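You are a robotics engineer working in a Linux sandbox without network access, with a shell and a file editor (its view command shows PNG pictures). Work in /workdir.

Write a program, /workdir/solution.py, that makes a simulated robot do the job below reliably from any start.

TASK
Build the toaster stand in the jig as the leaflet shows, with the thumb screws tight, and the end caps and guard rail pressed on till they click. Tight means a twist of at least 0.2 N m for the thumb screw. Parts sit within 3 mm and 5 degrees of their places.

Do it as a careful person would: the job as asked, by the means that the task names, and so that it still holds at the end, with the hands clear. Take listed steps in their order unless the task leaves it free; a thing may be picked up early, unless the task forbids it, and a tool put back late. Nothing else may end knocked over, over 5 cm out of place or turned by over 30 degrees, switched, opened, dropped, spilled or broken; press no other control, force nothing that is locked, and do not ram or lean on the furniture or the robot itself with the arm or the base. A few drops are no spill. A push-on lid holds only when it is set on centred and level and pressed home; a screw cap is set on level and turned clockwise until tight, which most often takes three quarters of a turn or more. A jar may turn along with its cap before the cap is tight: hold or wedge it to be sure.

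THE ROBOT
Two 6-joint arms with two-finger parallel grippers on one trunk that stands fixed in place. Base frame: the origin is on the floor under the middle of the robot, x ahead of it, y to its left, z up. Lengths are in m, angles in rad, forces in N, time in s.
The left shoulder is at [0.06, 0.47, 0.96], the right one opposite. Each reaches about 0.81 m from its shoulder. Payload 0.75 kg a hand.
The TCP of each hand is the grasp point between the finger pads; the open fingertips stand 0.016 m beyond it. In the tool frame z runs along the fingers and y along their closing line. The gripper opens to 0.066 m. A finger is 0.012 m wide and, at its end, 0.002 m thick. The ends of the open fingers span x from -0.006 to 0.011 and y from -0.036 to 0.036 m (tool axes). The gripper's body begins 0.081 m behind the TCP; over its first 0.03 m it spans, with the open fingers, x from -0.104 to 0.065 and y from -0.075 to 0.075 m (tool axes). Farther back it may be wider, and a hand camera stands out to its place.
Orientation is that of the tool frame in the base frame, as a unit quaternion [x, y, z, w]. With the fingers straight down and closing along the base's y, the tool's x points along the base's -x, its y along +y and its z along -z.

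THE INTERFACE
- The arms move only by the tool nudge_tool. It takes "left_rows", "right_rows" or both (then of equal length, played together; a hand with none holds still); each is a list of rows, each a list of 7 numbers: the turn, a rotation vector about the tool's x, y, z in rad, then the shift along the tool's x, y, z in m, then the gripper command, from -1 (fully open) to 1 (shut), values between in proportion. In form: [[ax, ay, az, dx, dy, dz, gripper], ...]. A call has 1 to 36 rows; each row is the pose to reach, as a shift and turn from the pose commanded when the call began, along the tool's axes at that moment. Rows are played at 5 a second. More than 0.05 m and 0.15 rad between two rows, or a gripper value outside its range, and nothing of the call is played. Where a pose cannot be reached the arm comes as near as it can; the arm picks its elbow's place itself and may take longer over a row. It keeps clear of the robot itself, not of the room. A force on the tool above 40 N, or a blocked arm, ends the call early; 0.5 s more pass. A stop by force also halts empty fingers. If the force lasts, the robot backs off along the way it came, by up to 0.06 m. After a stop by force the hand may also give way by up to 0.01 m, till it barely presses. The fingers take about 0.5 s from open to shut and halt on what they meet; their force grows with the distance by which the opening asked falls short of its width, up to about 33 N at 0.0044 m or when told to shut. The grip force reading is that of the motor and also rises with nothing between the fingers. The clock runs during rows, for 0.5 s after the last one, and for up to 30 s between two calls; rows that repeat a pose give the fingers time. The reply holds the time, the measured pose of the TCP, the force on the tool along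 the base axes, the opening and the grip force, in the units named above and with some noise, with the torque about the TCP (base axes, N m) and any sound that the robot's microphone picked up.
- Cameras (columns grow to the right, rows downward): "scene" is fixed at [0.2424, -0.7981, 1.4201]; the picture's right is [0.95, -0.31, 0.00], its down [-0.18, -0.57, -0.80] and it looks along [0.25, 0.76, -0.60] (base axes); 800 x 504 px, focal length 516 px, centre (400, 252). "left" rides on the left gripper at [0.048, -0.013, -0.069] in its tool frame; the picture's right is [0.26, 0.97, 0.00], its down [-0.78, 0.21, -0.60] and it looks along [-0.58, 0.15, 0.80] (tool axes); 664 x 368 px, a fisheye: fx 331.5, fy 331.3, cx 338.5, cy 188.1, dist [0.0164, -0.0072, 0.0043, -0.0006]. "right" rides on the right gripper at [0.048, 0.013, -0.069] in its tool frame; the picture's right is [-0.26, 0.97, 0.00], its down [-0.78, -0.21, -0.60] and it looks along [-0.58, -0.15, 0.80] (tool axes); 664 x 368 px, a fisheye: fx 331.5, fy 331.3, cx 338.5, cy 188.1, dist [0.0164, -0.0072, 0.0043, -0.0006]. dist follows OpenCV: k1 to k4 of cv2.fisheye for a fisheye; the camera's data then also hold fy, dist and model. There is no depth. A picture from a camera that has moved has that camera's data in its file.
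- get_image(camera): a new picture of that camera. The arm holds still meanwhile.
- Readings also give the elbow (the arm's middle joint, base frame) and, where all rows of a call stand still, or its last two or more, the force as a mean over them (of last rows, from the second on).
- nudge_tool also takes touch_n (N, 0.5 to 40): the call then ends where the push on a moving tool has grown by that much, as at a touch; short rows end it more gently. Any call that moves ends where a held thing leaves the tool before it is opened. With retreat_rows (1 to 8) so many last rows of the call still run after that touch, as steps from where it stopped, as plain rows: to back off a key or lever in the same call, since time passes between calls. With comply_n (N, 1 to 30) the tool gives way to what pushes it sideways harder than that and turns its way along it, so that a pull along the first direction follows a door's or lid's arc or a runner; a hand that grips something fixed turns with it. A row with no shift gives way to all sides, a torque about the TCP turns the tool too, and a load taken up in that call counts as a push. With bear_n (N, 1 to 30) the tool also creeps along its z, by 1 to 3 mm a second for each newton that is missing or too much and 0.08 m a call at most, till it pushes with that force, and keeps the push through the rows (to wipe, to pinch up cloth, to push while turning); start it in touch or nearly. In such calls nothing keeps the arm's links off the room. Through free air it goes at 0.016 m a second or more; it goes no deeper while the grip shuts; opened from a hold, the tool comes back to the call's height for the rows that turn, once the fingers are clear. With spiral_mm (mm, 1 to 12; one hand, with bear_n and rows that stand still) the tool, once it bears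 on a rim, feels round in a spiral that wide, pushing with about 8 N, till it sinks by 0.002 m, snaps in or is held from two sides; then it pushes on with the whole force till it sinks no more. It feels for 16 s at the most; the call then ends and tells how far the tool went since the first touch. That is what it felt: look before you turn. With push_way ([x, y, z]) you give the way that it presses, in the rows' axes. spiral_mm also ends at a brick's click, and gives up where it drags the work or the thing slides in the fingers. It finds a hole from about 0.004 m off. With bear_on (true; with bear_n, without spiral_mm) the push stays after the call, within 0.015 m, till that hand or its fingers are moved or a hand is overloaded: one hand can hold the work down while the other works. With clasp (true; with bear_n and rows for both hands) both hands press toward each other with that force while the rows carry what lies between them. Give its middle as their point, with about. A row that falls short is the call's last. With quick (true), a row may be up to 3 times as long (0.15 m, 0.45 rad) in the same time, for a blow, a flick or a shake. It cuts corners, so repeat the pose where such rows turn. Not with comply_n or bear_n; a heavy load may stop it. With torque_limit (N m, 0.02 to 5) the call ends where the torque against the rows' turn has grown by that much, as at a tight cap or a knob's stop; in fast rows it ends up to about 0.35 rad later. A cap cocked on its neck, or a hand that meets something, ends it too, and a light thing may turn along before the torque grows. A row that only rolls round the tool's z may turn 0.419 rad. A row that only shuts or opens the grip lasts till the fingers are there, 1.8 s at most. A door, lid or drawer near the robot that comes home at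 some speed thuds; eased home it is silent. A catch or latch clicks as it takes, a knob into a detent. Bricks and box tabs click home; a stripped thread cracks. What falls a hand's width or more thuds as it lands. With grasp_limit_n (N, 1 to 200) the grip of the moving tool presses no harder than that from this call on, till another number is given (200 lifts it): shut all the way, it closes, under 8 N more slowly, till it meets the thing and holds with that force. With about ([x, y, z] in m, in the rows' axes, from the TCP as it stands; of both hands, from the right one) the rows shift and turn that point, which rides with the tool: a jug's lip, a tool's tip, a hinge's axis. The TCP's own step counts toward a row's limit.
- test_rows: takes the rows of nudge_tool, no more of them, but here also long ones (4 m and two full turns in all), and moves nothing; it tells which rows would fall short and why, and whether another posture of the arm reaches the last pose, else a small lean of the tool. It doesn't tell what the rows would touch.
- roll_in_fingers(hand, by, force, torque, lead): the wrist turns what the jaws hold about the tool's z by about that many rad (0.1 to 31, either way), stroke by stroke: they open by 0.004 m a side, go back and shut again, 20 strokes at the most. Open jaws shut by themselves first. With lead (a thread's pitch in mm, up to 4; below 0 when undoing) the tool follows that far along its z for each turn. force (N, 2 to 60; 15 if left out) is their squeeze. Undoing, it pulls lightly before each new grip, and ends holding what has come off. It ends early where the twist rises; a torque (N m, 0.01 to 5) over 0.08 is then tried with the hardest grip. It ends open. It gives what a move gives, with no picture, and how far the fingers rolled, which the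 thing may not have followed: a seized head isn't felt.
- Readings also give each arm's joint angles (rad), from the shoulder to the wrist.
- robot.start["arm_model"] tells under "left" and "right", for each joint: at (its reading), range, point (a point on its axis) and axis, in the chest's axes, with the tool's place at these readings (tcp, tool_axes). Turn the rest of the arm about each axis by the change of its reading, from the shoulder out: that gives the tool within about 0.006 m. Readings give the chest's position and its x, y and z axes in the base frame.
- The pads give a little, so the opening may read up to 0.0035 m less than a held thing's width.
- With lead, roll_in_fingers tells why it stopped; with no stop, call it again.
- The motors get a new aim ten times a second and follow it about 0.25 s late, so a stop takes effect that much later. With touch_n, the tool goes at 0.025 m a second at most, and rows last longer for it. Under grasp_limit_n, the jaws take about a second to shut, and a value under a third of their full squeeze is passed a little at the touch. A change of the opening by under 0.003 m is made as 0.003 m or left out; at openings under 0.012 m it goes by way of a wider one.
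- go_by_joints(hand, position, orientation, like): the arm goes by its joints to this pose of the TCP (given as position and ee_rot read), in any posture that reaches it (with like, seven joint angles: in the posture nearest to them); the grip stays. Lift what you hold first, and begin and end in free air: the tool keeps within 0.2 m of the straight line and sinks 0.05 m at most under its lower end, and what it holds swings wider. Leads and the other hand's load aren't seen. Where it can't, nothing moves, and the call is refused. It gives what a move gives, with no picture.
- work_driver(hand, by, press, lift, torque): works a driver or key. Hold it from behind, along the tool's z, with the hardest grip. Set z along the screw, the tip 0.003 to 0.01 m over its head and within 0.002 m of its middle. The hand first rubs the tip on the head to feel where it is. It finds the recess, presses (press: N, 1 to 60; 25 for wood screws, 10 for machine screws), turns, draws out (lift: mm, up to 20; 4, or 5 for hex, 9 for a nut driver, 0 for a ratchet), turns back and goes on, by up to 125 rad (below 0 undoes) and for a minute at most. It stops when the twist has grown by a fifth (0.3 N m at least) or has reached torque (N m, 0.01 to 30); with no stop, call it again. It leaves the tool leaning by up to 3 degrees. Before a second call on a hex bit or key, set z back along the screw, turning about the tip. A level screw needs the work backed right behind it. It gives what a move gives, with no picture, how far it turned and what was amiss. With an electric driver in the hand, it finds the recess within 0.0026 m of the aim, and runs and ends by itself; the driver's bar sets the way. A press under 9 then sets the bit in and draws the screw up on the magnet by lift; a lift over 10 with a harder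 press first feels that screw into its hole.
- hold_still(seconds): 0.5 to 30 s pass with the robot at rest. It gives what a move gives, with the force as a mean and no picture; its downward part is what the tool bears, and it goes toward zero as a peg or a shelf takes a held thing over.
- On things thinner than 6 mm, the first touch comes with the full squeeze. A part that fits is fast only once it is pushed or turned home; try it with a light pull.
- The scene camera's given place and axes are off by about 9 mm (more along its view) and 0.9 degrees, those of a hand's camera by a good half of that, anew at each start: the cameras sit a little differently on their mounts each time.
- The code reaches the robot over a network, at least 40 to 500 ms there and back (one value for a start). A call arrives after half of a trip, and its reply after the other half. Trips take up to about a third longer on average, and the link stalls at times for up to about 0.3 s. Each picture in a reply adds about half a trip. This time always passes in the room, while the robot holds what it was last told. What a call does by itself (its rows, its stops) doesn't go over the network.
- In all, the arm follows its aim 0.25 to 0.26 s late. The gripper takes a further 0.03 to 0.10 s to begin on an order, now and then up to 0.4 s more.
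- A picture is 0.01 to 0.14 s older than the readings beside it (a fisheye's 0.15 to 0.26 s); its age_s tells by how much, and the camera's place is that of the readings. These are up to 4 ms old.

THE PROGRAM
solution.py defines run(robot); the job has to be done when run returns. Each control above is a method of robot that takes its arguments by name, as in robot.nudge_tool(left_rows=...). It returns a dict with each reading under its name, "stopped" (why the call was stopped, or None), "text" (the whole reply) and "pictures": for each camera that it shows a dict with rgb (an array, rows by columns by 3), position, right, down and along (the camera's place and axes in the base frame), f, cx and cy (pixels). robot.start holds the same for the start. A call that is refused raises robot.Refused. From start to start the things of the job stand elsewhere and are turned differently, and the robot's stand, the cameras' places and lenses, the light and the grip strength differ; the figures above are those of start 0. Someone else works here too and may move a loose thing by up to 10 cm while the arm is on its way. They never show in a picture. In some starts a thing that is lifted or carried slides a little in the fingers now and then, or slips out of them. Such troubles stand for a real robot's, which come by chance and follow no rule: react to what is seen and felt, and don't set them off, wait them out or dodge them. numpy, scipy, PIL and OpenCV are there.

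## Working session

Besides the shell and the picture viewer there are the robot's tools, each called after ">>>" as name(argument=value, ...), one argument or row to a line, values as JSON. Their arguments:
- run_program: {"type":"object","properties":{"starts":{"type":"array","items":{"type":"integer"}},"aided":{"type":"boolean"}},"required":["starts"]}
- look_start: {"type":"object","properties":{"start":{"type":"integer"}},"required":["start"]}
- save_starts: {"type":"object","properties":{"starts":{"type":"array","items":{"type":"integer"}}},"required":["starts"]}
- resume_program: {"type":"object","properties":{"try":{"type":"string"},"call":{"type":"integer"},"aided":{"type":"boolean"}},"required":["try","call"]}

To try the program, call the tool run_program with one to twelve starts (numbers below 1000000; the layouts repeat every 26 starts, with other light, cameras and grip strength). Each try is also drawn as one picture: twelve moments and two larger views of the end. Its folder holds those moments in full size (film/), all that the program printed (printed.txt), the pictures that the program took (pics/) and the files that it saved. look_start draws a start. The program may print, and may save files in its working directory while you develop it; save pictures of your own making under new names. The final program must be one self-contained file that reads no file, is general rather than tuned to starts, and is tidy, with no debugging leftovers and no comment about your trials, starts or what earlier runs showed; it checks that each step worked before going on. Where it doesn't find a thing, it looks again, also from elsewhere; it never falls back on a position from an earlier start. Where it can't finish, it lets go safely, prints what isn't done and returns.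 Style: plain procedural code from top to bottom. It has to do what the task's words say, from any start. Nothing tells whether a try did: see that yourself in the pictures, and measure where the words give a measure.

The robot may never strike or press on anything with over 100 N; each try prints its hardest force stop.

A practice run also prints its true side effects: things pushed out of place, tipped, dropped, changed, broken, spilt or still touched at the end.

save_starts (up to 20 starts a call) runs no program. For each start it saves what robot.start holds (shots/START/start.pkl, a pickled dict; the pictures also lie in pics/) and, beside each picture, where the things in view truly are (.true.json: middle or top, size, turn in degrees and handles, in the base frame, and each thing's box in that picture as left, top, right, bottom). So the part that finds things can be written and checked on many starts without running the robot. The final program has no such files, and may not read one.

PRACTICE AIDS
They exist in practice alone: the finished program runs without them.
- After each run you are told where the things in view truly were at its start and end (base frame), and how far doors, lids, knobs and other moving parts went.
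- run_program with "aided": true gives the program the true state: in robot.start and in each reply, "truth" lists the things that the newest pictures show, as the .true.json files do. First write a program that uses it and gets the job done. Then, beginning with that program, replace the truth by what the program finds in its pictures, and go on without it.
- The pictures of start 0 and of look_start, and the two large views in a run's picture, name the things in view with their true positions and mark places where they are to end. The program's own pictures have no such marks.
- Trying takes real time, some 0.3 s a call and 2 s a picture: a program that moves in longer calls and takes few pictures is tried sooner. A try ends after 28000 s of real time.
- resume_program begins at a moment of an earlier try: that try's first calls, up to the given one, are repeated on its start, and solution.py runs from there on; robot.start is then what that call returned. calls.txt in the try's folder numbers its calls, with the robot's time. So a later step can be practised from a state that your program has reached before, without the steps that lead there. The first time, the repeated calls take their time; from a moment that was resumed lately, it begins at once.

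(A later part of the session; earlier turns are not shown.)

```bash
cd /workdir; ls; wc -l src/*.py devx.py fake.py
```

```text
__pycache__
ba0.py
ba1.pkl
ba1.py
ba2.py
build.py
dev.py
devx.py
fake.py
final.py
fing.pkl
fing.py
fing2.py
geom.py
kin1.py
kin2.py
pics
runs
sheet.py
shots
solution.py
src
start0
t1.py
t2.py
t3.py
tr.py
v
  227 src/a_base.py
  129 src/b_forms.py
  185 src/c_vision.py
  125 src/d_arms.py
  247 src/e_world.py
  166 src/f_plan.py
   40 src/g_move.py
   86 devx.py
   25 fake.py
 1230 total
```

```bash
cd /workdir; cat src/a_base.py src/b_forms.py
```

```text
import os

os.environ.setdefault("OPENBLAS_NUM_THREADS", "1")

from types import SimpleNamespace as Record

import cv2
import numpy as np
from scipy.sparse.csgraph import dijkstra
from scipy.spatial.distance import cdist
from scipy.spatial.transform import Rotation

cv2.setNumThreads(1)

MM = 0.001
DEG = np.pi / 180
HANDS = ("left", "right")
X, Y, Z = np.eye(3)
RANDOM = np.random.default_rng(0)


# ---------------------------------------------------------------- poses

def unit(v):
    v = np.asarray(v, float)
    return v / np.maximum(np.linalg.norm(v, axis=-1, keepdims=True), 1e-12)


def norm(v):
    return float(np.linalg.norm(v))


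def skew(v):
    return np.array([[0, -v[2], v[1]], [v[2], 0, -v[0]], [-v[1], v[0], 0.0]])


def turn(rotvec):
    return cv2.Rodrigues(np.asarray(rotvec, float))[0]


def rotvec_of(R):
    return Rotation.from_matrix(R).as_rotvec()


def pose(p=(0, 0, 0), R=None):
    T = np.eye(4)
    T[:3, 3] = p
    if R is not None:
        T[:3, :3] = R
    return T


def inverse(T):
    return pose(-T[:3, :3].T @ T[:3, 3], T[:3, :3].T)


def carry(T, points):
    return np.asarray(points, float) @ T[:3, :3].T + T[:3, 3]


def shifted(T, shift):
    return pose(T[:3, 3] + shift, T[:3, :3])


def turned(T, rotvec, about=None):
    """T turned in the base frame about a point, by default its own origin."""
    about = T[:3, 3] if about is None else np.asarray(about)
    R = turn(rotvec)
    return pose(about + R @ (T[:3, 3] - about), R @ T[:3, :3])


def moved(T, step):
    """T after a step: a turn about its origin and a shift, in the base frame."""
    return pose(T[:3, 3] + step[3:], turn(step[:3]) @ T[:3, :3])


def step_between(A, B):
    return np.concatenate([rotvec_of(B[:3, :3] @ A[:3, :3].T), B[:3, 3] - A[:3, 3]])


def step_at(source, target):
    """Matrix that restates a small step about one point as a step about another."""
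    M = np.eye(6)
    M[3:, :3] = -skew(np.asarray(target) - source)
    return M


def both(R):
    M = np.zeros((6, 6))
    M[:3, :3] = M[3:, 3:] = R
    return M


def yaw_of(T):
    return float(np.arctan2(T[1, 0], T[0, 0]))


def axes_from(z, y):
    """Axes with this z, and with y as near to the given one as it can be."""
    z = unit(z)
    x = unit(np.cross(y, z))
    return np.column_stack([x, np.cross(z, x), z])


def any_axes(z):
    return axes_from(z, Y if abs(unit(z)[1]) < 0.9 else X)


# ---------------------------------------------------------------- shapes (sizes in mm)

def loft(bottom, top, tone):
    """Convex piece between two outlines with the same number of corners."""
    n = len(bottom)
    corners = np.vstack([bottom, top]).astype(float) * MM
    faces = [list(range(n)), list(range(n, 2 * n))]
    faces += [[i, (i + 1) % n, n + (i + 1) % n, n + i] for i in range(n)]
    middle = corners.mean(0)
    planes = []
    for face in faces:
        c = corners[face] - corners[face].mean(0)
        normal = unit(np.cross(c, np.roll(c, -1, 0)).sum(0))
        normal *= np.sign(normal @ (corners[face].mean(0) - middle))
        planes.append([*normal, (corners[face] @ normal).mean()])
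    planes = np.array(planes)
    edges = []
    for i in range(n):
        j = (i + 1) % n
        edges += [(i, j, 0, 2 + i), (n + i, n + j, 1, 2 + i), (i, n + i, 2 + (i - 1) % n, 2 + i)]
    lines = [(corners[a], corners[b], planes[f, :3], planes[g, :3]) for a, b, f, g in edges]
    return Record(corners=corners, planes=planes, lines=lines, tone=tone, rounding=0.0)


def oblong(x, y, half_x, half_y, z):
    return [(x + a * half_x, y + b * half_y, z) for a, b in ((-1, -1), (1, -1), (1, 1), (-1, 1))]


def box(x, y, half_x, half_y, low, high, tone):
    return loft(oblong(x, y, half_x, half_y, low), oblong(x, y, half_x, half_y, high), tone)


def circle(centre, radius, axis=Z, n=20):
    a = np.arange(n) * 2 * np.pi / n
    return np.asarray(centre) + radius * np.column_stack([np.cos(a), np.sin(a), 0 * a]) @ any_axes(axis).T


def rod(a, b, radius, tone, end_radius=None, n=20):
    axis = np.subtract(b, a)
    piece = loft(circle(a, radius, axis, n), circle(b, end_radius or radius, axis, n), tone)
    piece.rounding = radius * MM if norm(axis[:2]) == 0 else 0.0
    return piece


def mark(outline, normal=Z, closed=True):
    """Outline drawn on a face, such as the rim of a hole."""
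    c = np.asarray(outline, float) * MM
    lines = [(a, b, normal, normal) for a, b in zip(c, np.roll(c, -1, 0) if closed else c[1:])]
    return Record(corners=c, planes=None, lines=lines, tone="mark")


TONES = ("mark", "dark", "orange", "teal", "brass", "white", "steel", "wood", "plain")


def shape(pieces, pitch=1.0):
    """Points along the edges of the pieces, and the planes that bound them."""
    solids = [p for p in pieces if p.planes is not None]
    rows = []
    for piece in pieces:
        own = []
        for a, b, left, right in piece.lines if piece.tone != "plain" else []:
            n = max(1, int(norm(b - a) / (pitch * MM) + 0.4))
            at = a + (np.arange(n)[:, None] + 0.5) / n * (b - a)
            rest = [*unit(b - a), *left, *right, norm(b - a) / n, TONES.index(piece.tone)]
            own.append(np.hstack([at, np.tile(rest, (n, 1))]))
        if own:
            own = np.vstack(own)
            for other in solids:
                if other is not piece and piece.planes is not None:
                    inside = (own[:, :3] @ other.planes[:, :3].T < other.planes[:, 3] - 0.02 * MM).all(1)
                    own = own[~inside]
            rows.append(own)
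    rows = np.vstack(rows) if rows else np.zeros((0, 14))
    planes = np.zeros((len(solids), 12, 4))
    for i, piece in enumerate(solids):
        sides = len(piece.planes) - 2
        kept = [0, 1] + [2 + k * sides // 10 for k in range(10)]
        planes[i] = piece.planes[kept]
    middles = np.array([p.corners.mean(0) for p in solids])
    radii = np.array([np.linalg.norm(p.corners - m, axis=1).max() for p, m in zip(solids, middles)])
    corners = np.vstack([p.corners for p in pieces])
    boxes = np.array([[*p.corners.min(0), *p.corners.max(0), p.rounding] for p in solids])
    return Record(points=rows[:, :3], tangents=rows[:, 3:6], left=rows[:, 6:9], right=rows[:, 9:12],
                  pitch=rows[:, 12], tone=rows[:, 13].astype(int), rank=(np.arange(len(rows)) * 0.618034) % 1,
                  planes=planes, middles=middles, radii=radii, corners=corners, boxes=boxes)


def placed_planes(form, T):
    normals = form.planes[..., :3] @ T[:3, :3].T
    return np.concatenate([normals, form.planes[..., 3:] + (normals @ T[:3, 3])[..., None]], -1)


def gather(placed):
    """The convex pieces of several placed shapes in one record."""
    if not placed:
        return Record(planes=np.zeros((0, 12, 4)), middles=np.zeros((0, 3)), radii=np.zeros(0))
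    return Record(planes=np.concatenate([placed_planes(f, T) for f, T in placed]),
                  middles=np.vstack([carry(T, f.middles) for f, T in placed]),
                  radii=np.concatenate([f.radii for f, _ in placed]))


def hidden(eye, points, pieces, margin):
    """Which points lie behind a piece, grown by the margin, as seen from the eye."""
    rays = points - eye
    length = np.linalg.norm(rays, axis=1)
    rays = rays / length[:, None]
    to = pieces.middles - eye
    along = rays @ to.T
    reach = pieces.radii + max(margin, 0) * 3
    near = ((to ** 2).sum(1) - along ** 2 < reach ** 2) & (along - reach < length[:, None]) & (along > -reach)
    i, k = np.nonzero(near)
    room = (pieces.planes[..., 3] + margin - pieces.planes[..., :3] @ eye)[k]
    rate = np.einsum("nfc,nc->nf", pieces.planes[k, :, :3], rays[i])
    at = room / np.where(np.abs(rate) < 1e-9, 1e-9, rate)
    enter = np.where(rate <= -1e-9, at, 0).max(1)
    leave = np.where(rate > -1e-9, at, 9).min(1)
    out = np.zeros(len(points), bool)
    out[i[(enter < leave) & (enter < length[i] - 0.5 * MM - 2 * max(margin, 0))]] = True
    return out


# ---------------------------------------------------------------- the things (sizes in mm, z up)

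TABLE = 0.74
SIDES = (-1, 1)
POST_X, FRAME_Y = 102.5, 140
BRACE_X = (60, 0, -60)
SCREW_X = 45
BUSH_X, BUSH_Y = 77, 100
POCKET_X, POCKET_PITCH = -98.3, 50


def wire(path, radius, tone="steel"):
    return [rod(a, b, radius, tone) for a, b in zip(path, path[1:])]


def jig_pieces():
    pieces = [box(0, 0, 125, 170, 0, 12, "steel")]
    for x in SIDES:
        for y in SIDES:
            pieces += [box(x * POST_X, y * FRAME_Y, 14, 14, 12, 48, "orange"),
                       mark(oblong(x * POST_X, y * FRAME_Y, 10.2, 10.2, 48))]
    return pieces


def frame_pieces():
    """The posts stand on z = 0 and the tabs point along y."""
    pieces = [box(x * POST_X, 0, 7.5, 7.5, 0, 205, "dark") for x in SIDES]
    pieces += [box(0, 0, 96, 7.47, low, low + 15, "dark") for low in (46, 155)]
    for x in BRACE_X:
        pieces += [box(x, 16.7, 8, 9.3, 46, 49, "dark"), rod((x, 20, 49), (x, 20, 62), 3, "steel"),
                   rod((x, 20, 62), (x, 20, 67), 3, "steel", 1)]
    pieces += [rod((0, 0, 170), (0, 0, 177), 4, "steel"), rod((0, 0, 177), (0, 0, 182), 4, "steel", 1.3)]
    return pieces + [mark(circle((x * SCREW_X, 0, 170), 3.3)) for x in SIDES]


def brace_pieces():
    return [box(0, 0, 129, 7.5, -7.5, 7.5, "dark")] + [mark(circle((x * 120, 0, 7.5), 3.5)) for x in SIDES]


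def shelf_pieces():
    """The pockets are on the side of -x."""
    pieces = [box(0, 0, 91.9, 167.9, 0.1, 4, "dark")]
    for side in SIDES:
        pieces += [box(side * 91, 0, 1, 168, 0, 18, "dark"), box(0, side * 167, 91.97, 1, 0, 18, "dark"),
                   rod((BUSH_X, side * BUSH_Y, 4), (BUSH_X, side * BUSH_Y, 17), 5.7, "steel")]
        pieces += [mark(circle((x * SCREW_X, side * FRAME_Y, 4), 3.8 if x else 4.4)) for x in (-1, 0, 1)]
    for k in range(-2, 3):
        pieces += [box(POCKET_X, k * POCKET_PITCH, 6.3, 8.5, 4, 18, "steel"),
                   mark(oblong(POCKET_X, k * POCKET_PITCH, 4.4, 6.6, 18))]
    return pieces


def screw_pieces():
    """The collar's underside is at z = 0."""
    return [rod((0, 0, 15), (0, 0, 27), 12.6, "brass"), rod((0, 0, 0), (0, 0, 15), 7, "steel"),
            rod((0, 0, -12), (0, 0, 0), 3, "steel")]


def rail_pieces():
    bend = [(88 + 12 * np.cos(a), 0, 49 + 12 * np.sin(a)) for a in np.linspace(0, np.pi / 2, 4)]
    half = [(100, 0, 0)] + bend
    return wire(half + [(-x, y, z) for x, y, z in half[::-1]], 3)


def hook_pieces():
    """The tab hangs from the origin; the wire is on the side of -x."""
    bend = [(-21 + 10 * np.cos(a), 0, -32 - 10 * np.sin(a)) for a in np.linspace(0, np.pi, 7)]
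    return [box(-5, 0, 9.6, 6.9, 0, 13, "white"), box(0, 0, 2.7, 5.1, -16.5, 0, "white"),
            *wire([(-11, 0, 0), *bend, (-31, 0, -24)], 1.5)]


def frame_tray_pieces():
    pieces = [box(0, 30.5, 150, 134.5, 0, 8.3, "wood")]
    for x in SIDES:
        pieces += [box(x * POST_X, y, 14, 14, 8.3, 28, "wood") for y in (-9, -74)]
        pieces.append(box(x * 80, 98, 4, 55, 8.3, 16.5, "wood"))
    return pieces


def shelf_tray_pieces():
    bushes = [rod((x * BUSH_Y, 143, 8.3), (x * BUSH_Y, 143, 29), 8, "wood") for x in SIDES]
    return [box(0, 28, 175, 135, 0, 8.3, "wood")] + bushes


def small_tray_pieces():
    pieces = [box(32, 3, 55, 172, 0, 8.3, "wood"), box(81.5, 0, 4, 125, 8.3, 58.5, "wood")]
    pieces += [box(71.2, k * POCKET_PITCH, 6.3, 8.5, 44.5, 58.5, "wood") for k in range(-2, 3)]
    return pieces + [rod((0, 153 - 46.3 * k, 8.3), (0, 153 - 46.3 * k, 22.7), 10, "wood") for k in range(4)]


def finger_pieces(side):
    """One finger in the tool's axes, with its tip at y = 0."""
    sections = [(16, -0.3, 9.4, 0, 2.1), (-37, -18.6, 19.8, 5.3, 24), (-41, -20, 26, 5.7, 26),
                (-50, -23, 29.5, 6, 28), (-81, -25, 24, 6, 34)]
    rings = [oblong((a + b) / 2, side * (c + d) / 2, (b - a) / 2, (d - c) / 2, z) for z, a, b, c, d in sections]
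    return [loft(a, b, "plain") for a, b in zip(rings, rings[1:])]


def finger_lines(side):
    """The edges of a finger that its own camera sees."""
    lines = [((9.7, 3, 13.4), (18.2, 20.6, -28)), ((8, 0.1, 16), (1.2, 0, 16)), ((-0.9, 0.2, 14.2), (-19.3, 5.1, -39)),
             ((4.1, 2.2, -5.6), (10.6, 5.4, -38.2)), ((1.8, 2.2, -5.9), (-8.9, 5.1, -36.3))]
    return [mark(np.multiply(line, (1, side, 1)), unit(X - Z), closed=False) for line in lines]


def hand_pieces():
    return [box(0, 0, 30, 75, -108, -81, "plain"), box(0, 0, 28, 32, -215, -108, "plain"),
            box(-80, 0, 24, 22, -132, -86, "plain"), box(-45, 0, 20, 22, -135, -105, "plain")]


FORMS = {
    "jig": shape(jig_pieces(), 1.5),
    "frame": shape(frame_pieces(), 1.5),
    "brace": shape(brace_pieces(), 1.5),
    "shelf": shape(shelf_pieces(), 1.5),
    "screw": shape(screw_pieces(), 0.8),
    "cap": shape([box(0, 0, 10.9, 10.9, 0, 18, "teal")], 0.8),
    "rail": shape(rail_pieces(), 1.5),
    "hook": shape(hook_pieces(), 0.8),
    "frame tray": shape(frame_tray_pieces(), 2),
    "shelf tray": shape(shelf_tray_pieces(), 2),
    "small tray": shape(small_tray_pieces(), 2),
    "hand": shape(hand_pieces()),
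    "link": shape([box(0, 0, 32, 32, -10, 300, "plain")]),
}
FINGER_HULLS = {side: shape(finger_pieces(side)) for side in SIDES}
FINGER_LINES = {side: shape(finger_lines(side), 0.5) for side in SIDES}
```

```bash
cd /workdir; cat src/c_vision.py src/d_arms.py
```

```text
# ---------------------------------------------------------------- pictures

def project(view, local):
    """Pixels of points given in the camera's frame."""
    if view.dist is None:
        flat = local[..., :2] / np.maximum(local[..., 2:], 1e-3)
    else:
        r = np.maximum(np.linalg.norm(local[..., :2], axis=-1, keepdims=True), 1e-9)
        angle = np.arctan2(r, local[..., 2:])
        a2 = np.minimum(angle, 1.4) ** 2
        k = view.dist
        flat = local[..., :2] / r * angle * (1 + a2 * (k[0] + a2 * (k[1] + a2 * (k[2] + a2 * k[3]))))
    return flat * view.focal + view.centre


def pixels_of(view, points):
    return project(view, (np.asarray(points) - view.pose[:3, 3]) @ view.pose[:3, :3])


def rays_of(view, pixels):
    flat = (np.atleast_2d(pixels).astype(float) - view.centre) / view.focal
    if view.dist is None:
        local = unit(np.column_stack([flat, np.ones(len(flat))]))
    else:
        r = np.maximum(np.linalg.norm(flat, axis=1), 1e-9)
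        angle, k = r.copy(), view.dist
        for _ in range(4):
            a2 = angle ** 2
            angle = r / (1 + a2 * (k[0] + a2 * (k[1] + a2 * (k[2] + a2 * k[3]))))
        local = np.column_stack([flat * (np.sin(angle) / r)[:, None], np.cos(angle)])
    return local @ view.pose[:3, :3].T


def in_picture(view, pixels, border=3):
    h, w = view.rgb.shape[:2]
    inside = (pixels > border).all(-1) & (pixels[..., 0] < w - 1 - border) & (pixels[..., 1] < h - 1 - border)
    if view.dist is not None:
        inside &= np.linalg.norm((pixels - view.centre) / view.focal, axis=-1) < 1.06
    return inside


def read_at(image, pixels):
    shape_in = pixels.shape[:-1]
    flat = pixels.reshape(-1, 2).astype(np.float32)
    count = len(flat)
    flat = np.vstack([flat, np.zeros((-count % 512 + 512, 2), np.float32)]).reshape(-1, 512, 2)
    out = cv2.remap(image, flat, None, cv2.INTER_LINEAR, borderMode=cv2.BORDER_REPLICATE)
    return out.reshape(-1, *image.shape[2:])[:count].reshape(*shape_in, *image.shape[2:])


def make_view(camera, picture):
    fisheye = picture.get("model") == "fisheye"
    view = Record(camera=camera, rgb=np.asarray(picture["rgb"]), maps={},
                  focal=np.array([picture["f"], picture.get("fy", picture["f"])], float),
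                  centre=np.array([picture["cx"], picture["cy"]], float),
                  dist=np.array(picture["dist"], float) if fisheye else None,
                  pose=pose(picture["position"], axes_from(picture["along"], picture["down"])))
    if not fisheye:
        view.centre -= 0.5
    view.image = cv2.GaussianBlur(view.rgb.astype(np.float32), (0, 0), 0.7)
    return view


def contrast(slope, level):
    """Edge strength from 0 to 1; the same step counts for more in the dark."""
    power = (slope ** 2).mean(-1)
    return power / (power + (0.9 + 0.022 * level) ** 2)


def outline(view, form, T, blockers=None, fingers=None, spacing=3.0, hulls=True):
    """The visible edge points of a placed shape, with their pixels and how these move with it."""
    eye = view.pose[:3, 3]
    to = form.points - carry(inverse(T), eye)
    distance = np.linalg.norm(to, axis=1)
    left, right = (to * form.left).sum(1) / distance, (to * form.right).sum(1) / distance
    rim = left * right < 0
    sharp = (form.left * form.right).sum(1) < 0.8
    keep = rim | ((left < -0.05) & (right < -0.05) & (sharp | (form.tone == 0)))
    across = np.linalg.norm(np.cross(to, form.tangents), axis=1) / distance
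    keep &= form.rank < form.pitch * across / distance * view.focal[0] / spacing
    index = np.nonzero(keep)[0]
    points = carry(T, form.points[index])
    local = (points - eye) @ view.pose[:3, :3]
    pixels = project(view, local)
    keep = in_picture(view, pixels) & (local[:, 2] > 0.01)
    for pieces, margin in ((blockers, -0.15 * MM), (fingers, 0.8 * MM)):
        if pieces is not None and keep.any():
            keep[keep] = ~hidden(eye, points[keep], pieces, margin)
    index, points, local, pixels = index[keep], points[keep], local[keep], pixels[keep]
    slope = np.stack([project(view, local + 1e-5 * axis) - pixels for axis in view.pose[:3, :3]], -1) / 1e-5
    along = unit(np.einsum("nij,nj->ni", slope, form.tangents[index] @ T[:3, :3].T))
    normal = np.column_stack([-along[:, 1], along[:, 0]])
    outward = np.einsum("nij,nj->ni", slope, (form.left + form.right)[index] @ T[:3, :3].T)
    normal *= np.where((normal * outward).sum(1) < 0, -1, 1)[:, None]
    lever = (points - T[:3, 3])[:, None, :]
    motion = np.concatenate([np.cross(lever, slope), slope], -1)
    return Record(index=index, points=points, pixels=pixels, normal=normal, motion=motion, slope=slope,
                  rate=np.einsum("ni,nij->nj", normal, motion), rim=rim[index], tone=form.tone[index])


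def find_edges(view, line, reach):
    """For each point of an outline the few strongest edges across it: their offsets and strengths."""
    offsets = np.arange(-reach - 1, reach + 1.25, 0.5)
    along = np.column_stack([-line.normal[:, 1], line.normal[:, 0]])[:, None]
    at = line.pixels[:, None] + offsets[None, :, None] * line.normal[:, None]
    colours = (read_at(view.image, at) + read_at(view.image, at + along) + read_at(view.image, at - along)) / 3
    slope = colours[:, 2:] - colours[:, :-2]
    size = np.sqrt((slope ** 2).mean(-1))
    strength = contrast(slope, colours[:, 1:-1].mean(-1))
    dark = (line.tone == TONES.index("dark")) & line.rim
    strength *= np.where(dark[:, None] & (slope.sum(-1) < 0), 0.25, 1)
    before, middle, after = size[:, :-2], size[:, 1:-1], size[:, 2:]
    strength = np.where((middle >= before) & (middle > after), strength[:, 1:-1], 0)
    place = offsets[2:-2] + 0.25 * (before - after) / np.minimum(before - 2 * middle + after, -1e-6)
    best = np.argsort(-strength, 1)[:, :4]
    line.found = np.clip(np.take_along_axis(place, best, 1), -reach - 1, reach + 1)
    line.strength = np.take_along_axis(strength, best, 1)


def pull_of(line, shift, blur):
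    """Where the edges near each point draw it, and how firmly."""
    near = line.strength * np.exp(-0.5 * ((line.found - shift[:, None]) / blur) ** 2)
    total = near.sum(1)
    return (near * line.found).sum(1) / np.maximum(total, 1e-9), total / (total + 0.25)


def edge_maps(view, blur):
    """For eight directions, how near each pixel is to an edge that runs that way; 0 on average."""
    if "thin" not in view.maps:
        gx, gy = (cv2.Sobel(view.image, cv2.CV_32F, a, 1 - a, scale=1 / 8) for a in (1, 0))
        xx, yy, xy = (gx * gx).mean(-1), (gy * gy).mean(-1), (gx * gy).mean(-1)
        angle = 0.5 * np.arctan2(2 * xy, xx - yy)
        size = np.sqrt(xx + yy)
        grid = np.stack(np.meshgrid(np.arange(size.shape[1]), np.arange(size.shape[0])), -1).astype(np.float32)
        way = np.stack([np.cos(angle), np.sin(angle)], -1)
        ridge = np.ones(size.shape, bool)
        for sign in (1, -1):
            ridge &= size >= cv2.remap(size, grid + sign * way, None, cv2.INTER_LINEAR)
        strength = contrast(size[..., None] * 0.7, view.image.mean(-1)) * ridge
        view.maps["thin"] = [(strength * np.cos(angle - k * np.pi / 8) ** 16).astype(np.float32) for k in range(8)]
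    if blur not in view.maps:
        layers = []
        for thin in view.maps["thin"]:
            near = np.minimum(cv2.GaussianBlur(thin, (0, 0), blur) * 2.5 * blur, 1)
            layers.append(near - 0.7 * cv2.blur(near, (int(8 * blur + 9),) * 2))
        view.maps[blur] = np.array(layers)
    return view.maps[blur]


def map_score(view, line, pixels, blur):
    maps = edge_maps(view, blur)
    layer = np.round(np.arctan2(line.normal[:, 1], line.normal[:, 0]) / (np.pi / 8)).astype(int) % 8
    u = np.clip(pixels[..., 0] + 0.5, 0, maps.shape[2] - 1).astype(int)
    v = np.clip(pixels[..., 1] + 0.5, 0, maps.shape[1] - 1).astype(int)
    return maps[layer, v, u] @ np.where(line.rim, 1.0, 0.6)


def search(sights, spread, count=1500):
    """The step, drawn from a spread, that lays the outlines best on their pictures' edges.

    A sight is a view, an outline and the matrix that maps the step to that outline's own step.
    """
    sights = [(view, line, line.motion @ M) for view, line, M in sights if len(line.index)]
    if not sights:
        return np.zeros(len(spread))
    values, vectors = np.linalg.eigh(spread)
    root = vectors * np.sqrt(np.maximum(values, 0))
    moves = [(motion @ root).astype(np.float32) for _, _, motion in sights]
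    every = np.concatenate(moves).reshape(-1, len(spread))
    sizes, ways = np.linalg.eigh(every.T @ every / len(every) * 2)
    sizes = np.sqrt(np.maximum(sizes, 1e-9))
    total = sum(len(line.index) for _, line, _ in sights)
    tries = np.vstack([np.zeros(len(spread)), RANDOM.normal(size=(count, len(spread))) * 1.2])
    blurs = [b for b in (8, 4, 2) if b < sizes.max() * 0.7] + [2, 1, 1]
    for blur in blurs:
        score = -0.5 * (tries ** 2).sum(1) * (0.01 * total + 0.3)
        for (view, line, _), move in zip(sights, moves):
            pixels = line.pixels.astype(np.float32) + np.tensordot(tries.astype(np.float32), move, (1, 2))
            score += map_score(view, line, pixels, blur)
        best = tries[np.argsort(-score)[:count // 40]]
        jitter = RANDOM.normal(size=(count // 2, len(spread))) * np.minimum(0.6, 0.6 * blur / sizes) @ ways.T
        tries = np.vstack([best, best[(RANDOM.random(count // 2) ** 2 * len(best)).astype(int)] + jitter])
    return root @ best[0]


# ---------------------------------------------------------------- the arms

LOW = np.array([-3.0, -1.7, 0.42, -2.6, 0.15, -3.0])
HIGH = np.array([3.0, 1.2, 3.05, 2.6, 2.16, 3.0])
UPPER_ARM = np.array([0.0596, 0, 0.3])
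FOREARM, HAND_LENGTH = 0.3, 0.2


def spin(angle, axis):
    """Turns by one or many angles about y (axis 1) or z (axis 2)."""
    R = np.zeros(np.shape(angle) + (3, 3))
    i, j = (axis + 1) % 3, (axis + 2) % 3
    R[..., axis, axis] = 1
    R[..., i, i] = R[..., j, j] = np.cos(angle)
    R[..., j, i] = np.sin(angle)
    R[..., i, j] = -np.sin(angle)
    return R


def chain(arm, q, shoulder):
    """The links of an arm for one or many sets of joint angles."""
    q = np.asarray(q)
    upper = spin(arm.sign * q[..., 0], 2) @ spin(q[..., 1], 1)
    fore = upper @ spin(q[..., 2], 1)
    bent = fore @ spin(arm.sign * q[..., 3], 2) @ spin(q[..., 4], 1)
    elbow = shoulder + upper @ UPPER_ARM
    wrist = elbow + FOREARM * fore[..., 2]
    tool = np.zeros(q.shape[:-1] + (4, 4))
    tool[..., :3, :3] = bent @ spin(arm.sign * q[..., 5], 2)
    tool[..., :3, 3] = wrist + HAND_LENGTH * bent[..., 2]
    tool[..., 3, 3] = 1
    axes = [arm.sign * Z + 0 * elbow, upper[..., 1], upper[..., 1], arm.sign * fore[..., 2], bent[..., 1],
            arm.sign * bent[..., 2]]
    points = [shoulder + 0 * elbow] * 2 + [elbow] + [wrist] * 3
    return Record(upper=upper, fore=fore, shoulder=shoulder, elbow=elbow, wrist=wrist, tool=tool,
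                  axes=np.stack(axes, -2), points=np.stack(points, -2))


def joint_rates(links):
    """How the tool turns and shifts with each joint."""
    return np.vstack([links.axes.T, np.cross(links.axes, links.tool[:3, 3] - links.points).T])


def joints_for(arm, T, shoulder):
    """Joint angles for one or many poses of the tool; a pose out of reach gets a negative elbow angle."""
    w = T[..., :3, 3] - HAND_LENGTH * T[..., :3, 2] - shoulder
    upper = norm(UPPER_ARM)
    cosine = ((w ** 2).sum(-1) - upper ** 2 - FOREARM ** 2) / (2 * upper * FOREARM)
    bend = np.arccos(np.clip(cosine, -1, 1))
    crook = np.arctan2(UPPER_ARM[0], UPPER_ARM[2])
    waist = np.arctan2(w[..., 1], w[..., 0])
    lean = np.arctan2(np.hypot(w[..., 0], w[..., 1]), w[..., 2]) - crook
    lean -= np.arctan2(FOREARM * np.sin(bend), upper + FOREARM * np.cos(bend))
    M = np.swapaxes(spin(waist, 2) @ spin(lean + bend + crook, 1), -1, -2) @ T[..., :3, :3]
    return np.stack([arm.sign * waist, lean, np.where(cosine > 1, 1 - cosine, bend + crook),
                     arm.sign * np.arctan2(M[..., 1, 2], M[..., 0, 2]), np.arccos(np.clip(M[..., 2, 2], -1, 1)),
                     arm.sign * np.arctan2(M[..., 2, 1], -M[..., 2, 0])], -1)


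def weight_torques(links, load):
    """The torques that the links' weights and a load at the fingers put on the joints."""
    along = links.tool[..., :3, 2]
    masses = [(1, 0.79, links.shoulder + 0.68 * (links.elbow - links.shoulder)),
              (2, 0.73, links.elbow + 0.63 * (links.wrist - links.elbow)),
              (4, 0.76, links.wrist + 0.09 * along), (4, load, links.tool[..., :3, 3])]
    total = 0
    for last, mass, centre in masses:
        lever = np.cross(centre[..., None, :] - links.points, -Z)
        total = total + 9.81 * mass * (lever * links.axes).sum(-1) * (np.arange(6) <= last)
    return total


# The errors of an arm: offsets of its joints, their give under weight, the shift of its shoulder,
# and a small turn and shift of the tool that fades and comes anew as the arm moves.
OFFSETS, GIVE, SHIFT, DRIFT = slice(0, 6), slice(6, 12), slice(12, 15), slice(15, 21)
DRIFT_SIZE = np.array([0.15 * DEG] * 3 + [0.7 * MM] * 3)
ERROR_SIZE = np.concatenate([np.array([1.2, 1, 1.2, 2.5, 2.5, 3]) * DEG, np.array([0, 0.1, 0.2, 0.3, 0.3, 0]) * DEG,
                             [7 * MM] * 3, DRIFT_SIZE])


def load_of(arm):
    return arm.held.mass if arm.held else 0.0


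def joint_errors(arm, q):
    return arm.errors[OFFSETS] + arm.errors[GIVE] * weight_torques(chain(arm, q, arm.shoulder), load_of(arm))


def true_shoulder(arm):
    return arm.shoulder + arm.errors[SHIFT]


def true_links(arm, q=None):
    """The links where they truly are at these readings of the joints, by default the present ones."""
    q = arm.q if q is None else q
    links = chain(arm, q + joint_errors(arm, q), true_shoulder(arm))
    links.tool[..., :3, :3] = turn(arm.errors[DRIFT][:3]) @ links.tool[..., :3, :3]
    links.tool[..., :3, 3] += arm.errors[DRIFT][3:]
    return links


def readings_for(arm, T):
    """The readings of the joints at which the tool truly has these poses."""
    T = np.array(T)
    T[..., :3, :3] = turn(-arm.errors[DRIFT][:3]) @ T[..., :3, :3]
    T[..., :3, 3] -= arm.errors[DRIFT][3:]
    q = joints_for(arm, T, true_shoulder(arm))
    return q - joint_errors(arm, q)


def leeway(q):
    """How far joint angles are from the nearest limit; negative beyond it."""
    return np.minimum(q - LOW, HIGH - q).min(-1)


def read_joints(arm, reading):
    """The joint angles, made sharper by the finer readings of the tool's pose."""
    q = np.delete(reading[arm.name + "_joint angles"], 2).astype(float)
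    links = chain(arm, q, arm.shoulder)
    tool = pose(reading[arm.name + "_position"], Rotation.from_quat(reading[arm.name + "_ee_rot"]).as_matrix())
    weight = np.array([1.0] * 3 + [7.0] * 3)
    rates = joint_rates(links) * weight[:, None]
    return q + np.linalg.solve(rates.T @ rates + np.eye(6), rates.T @ (weight * step_between(links.tool, tool)))
```

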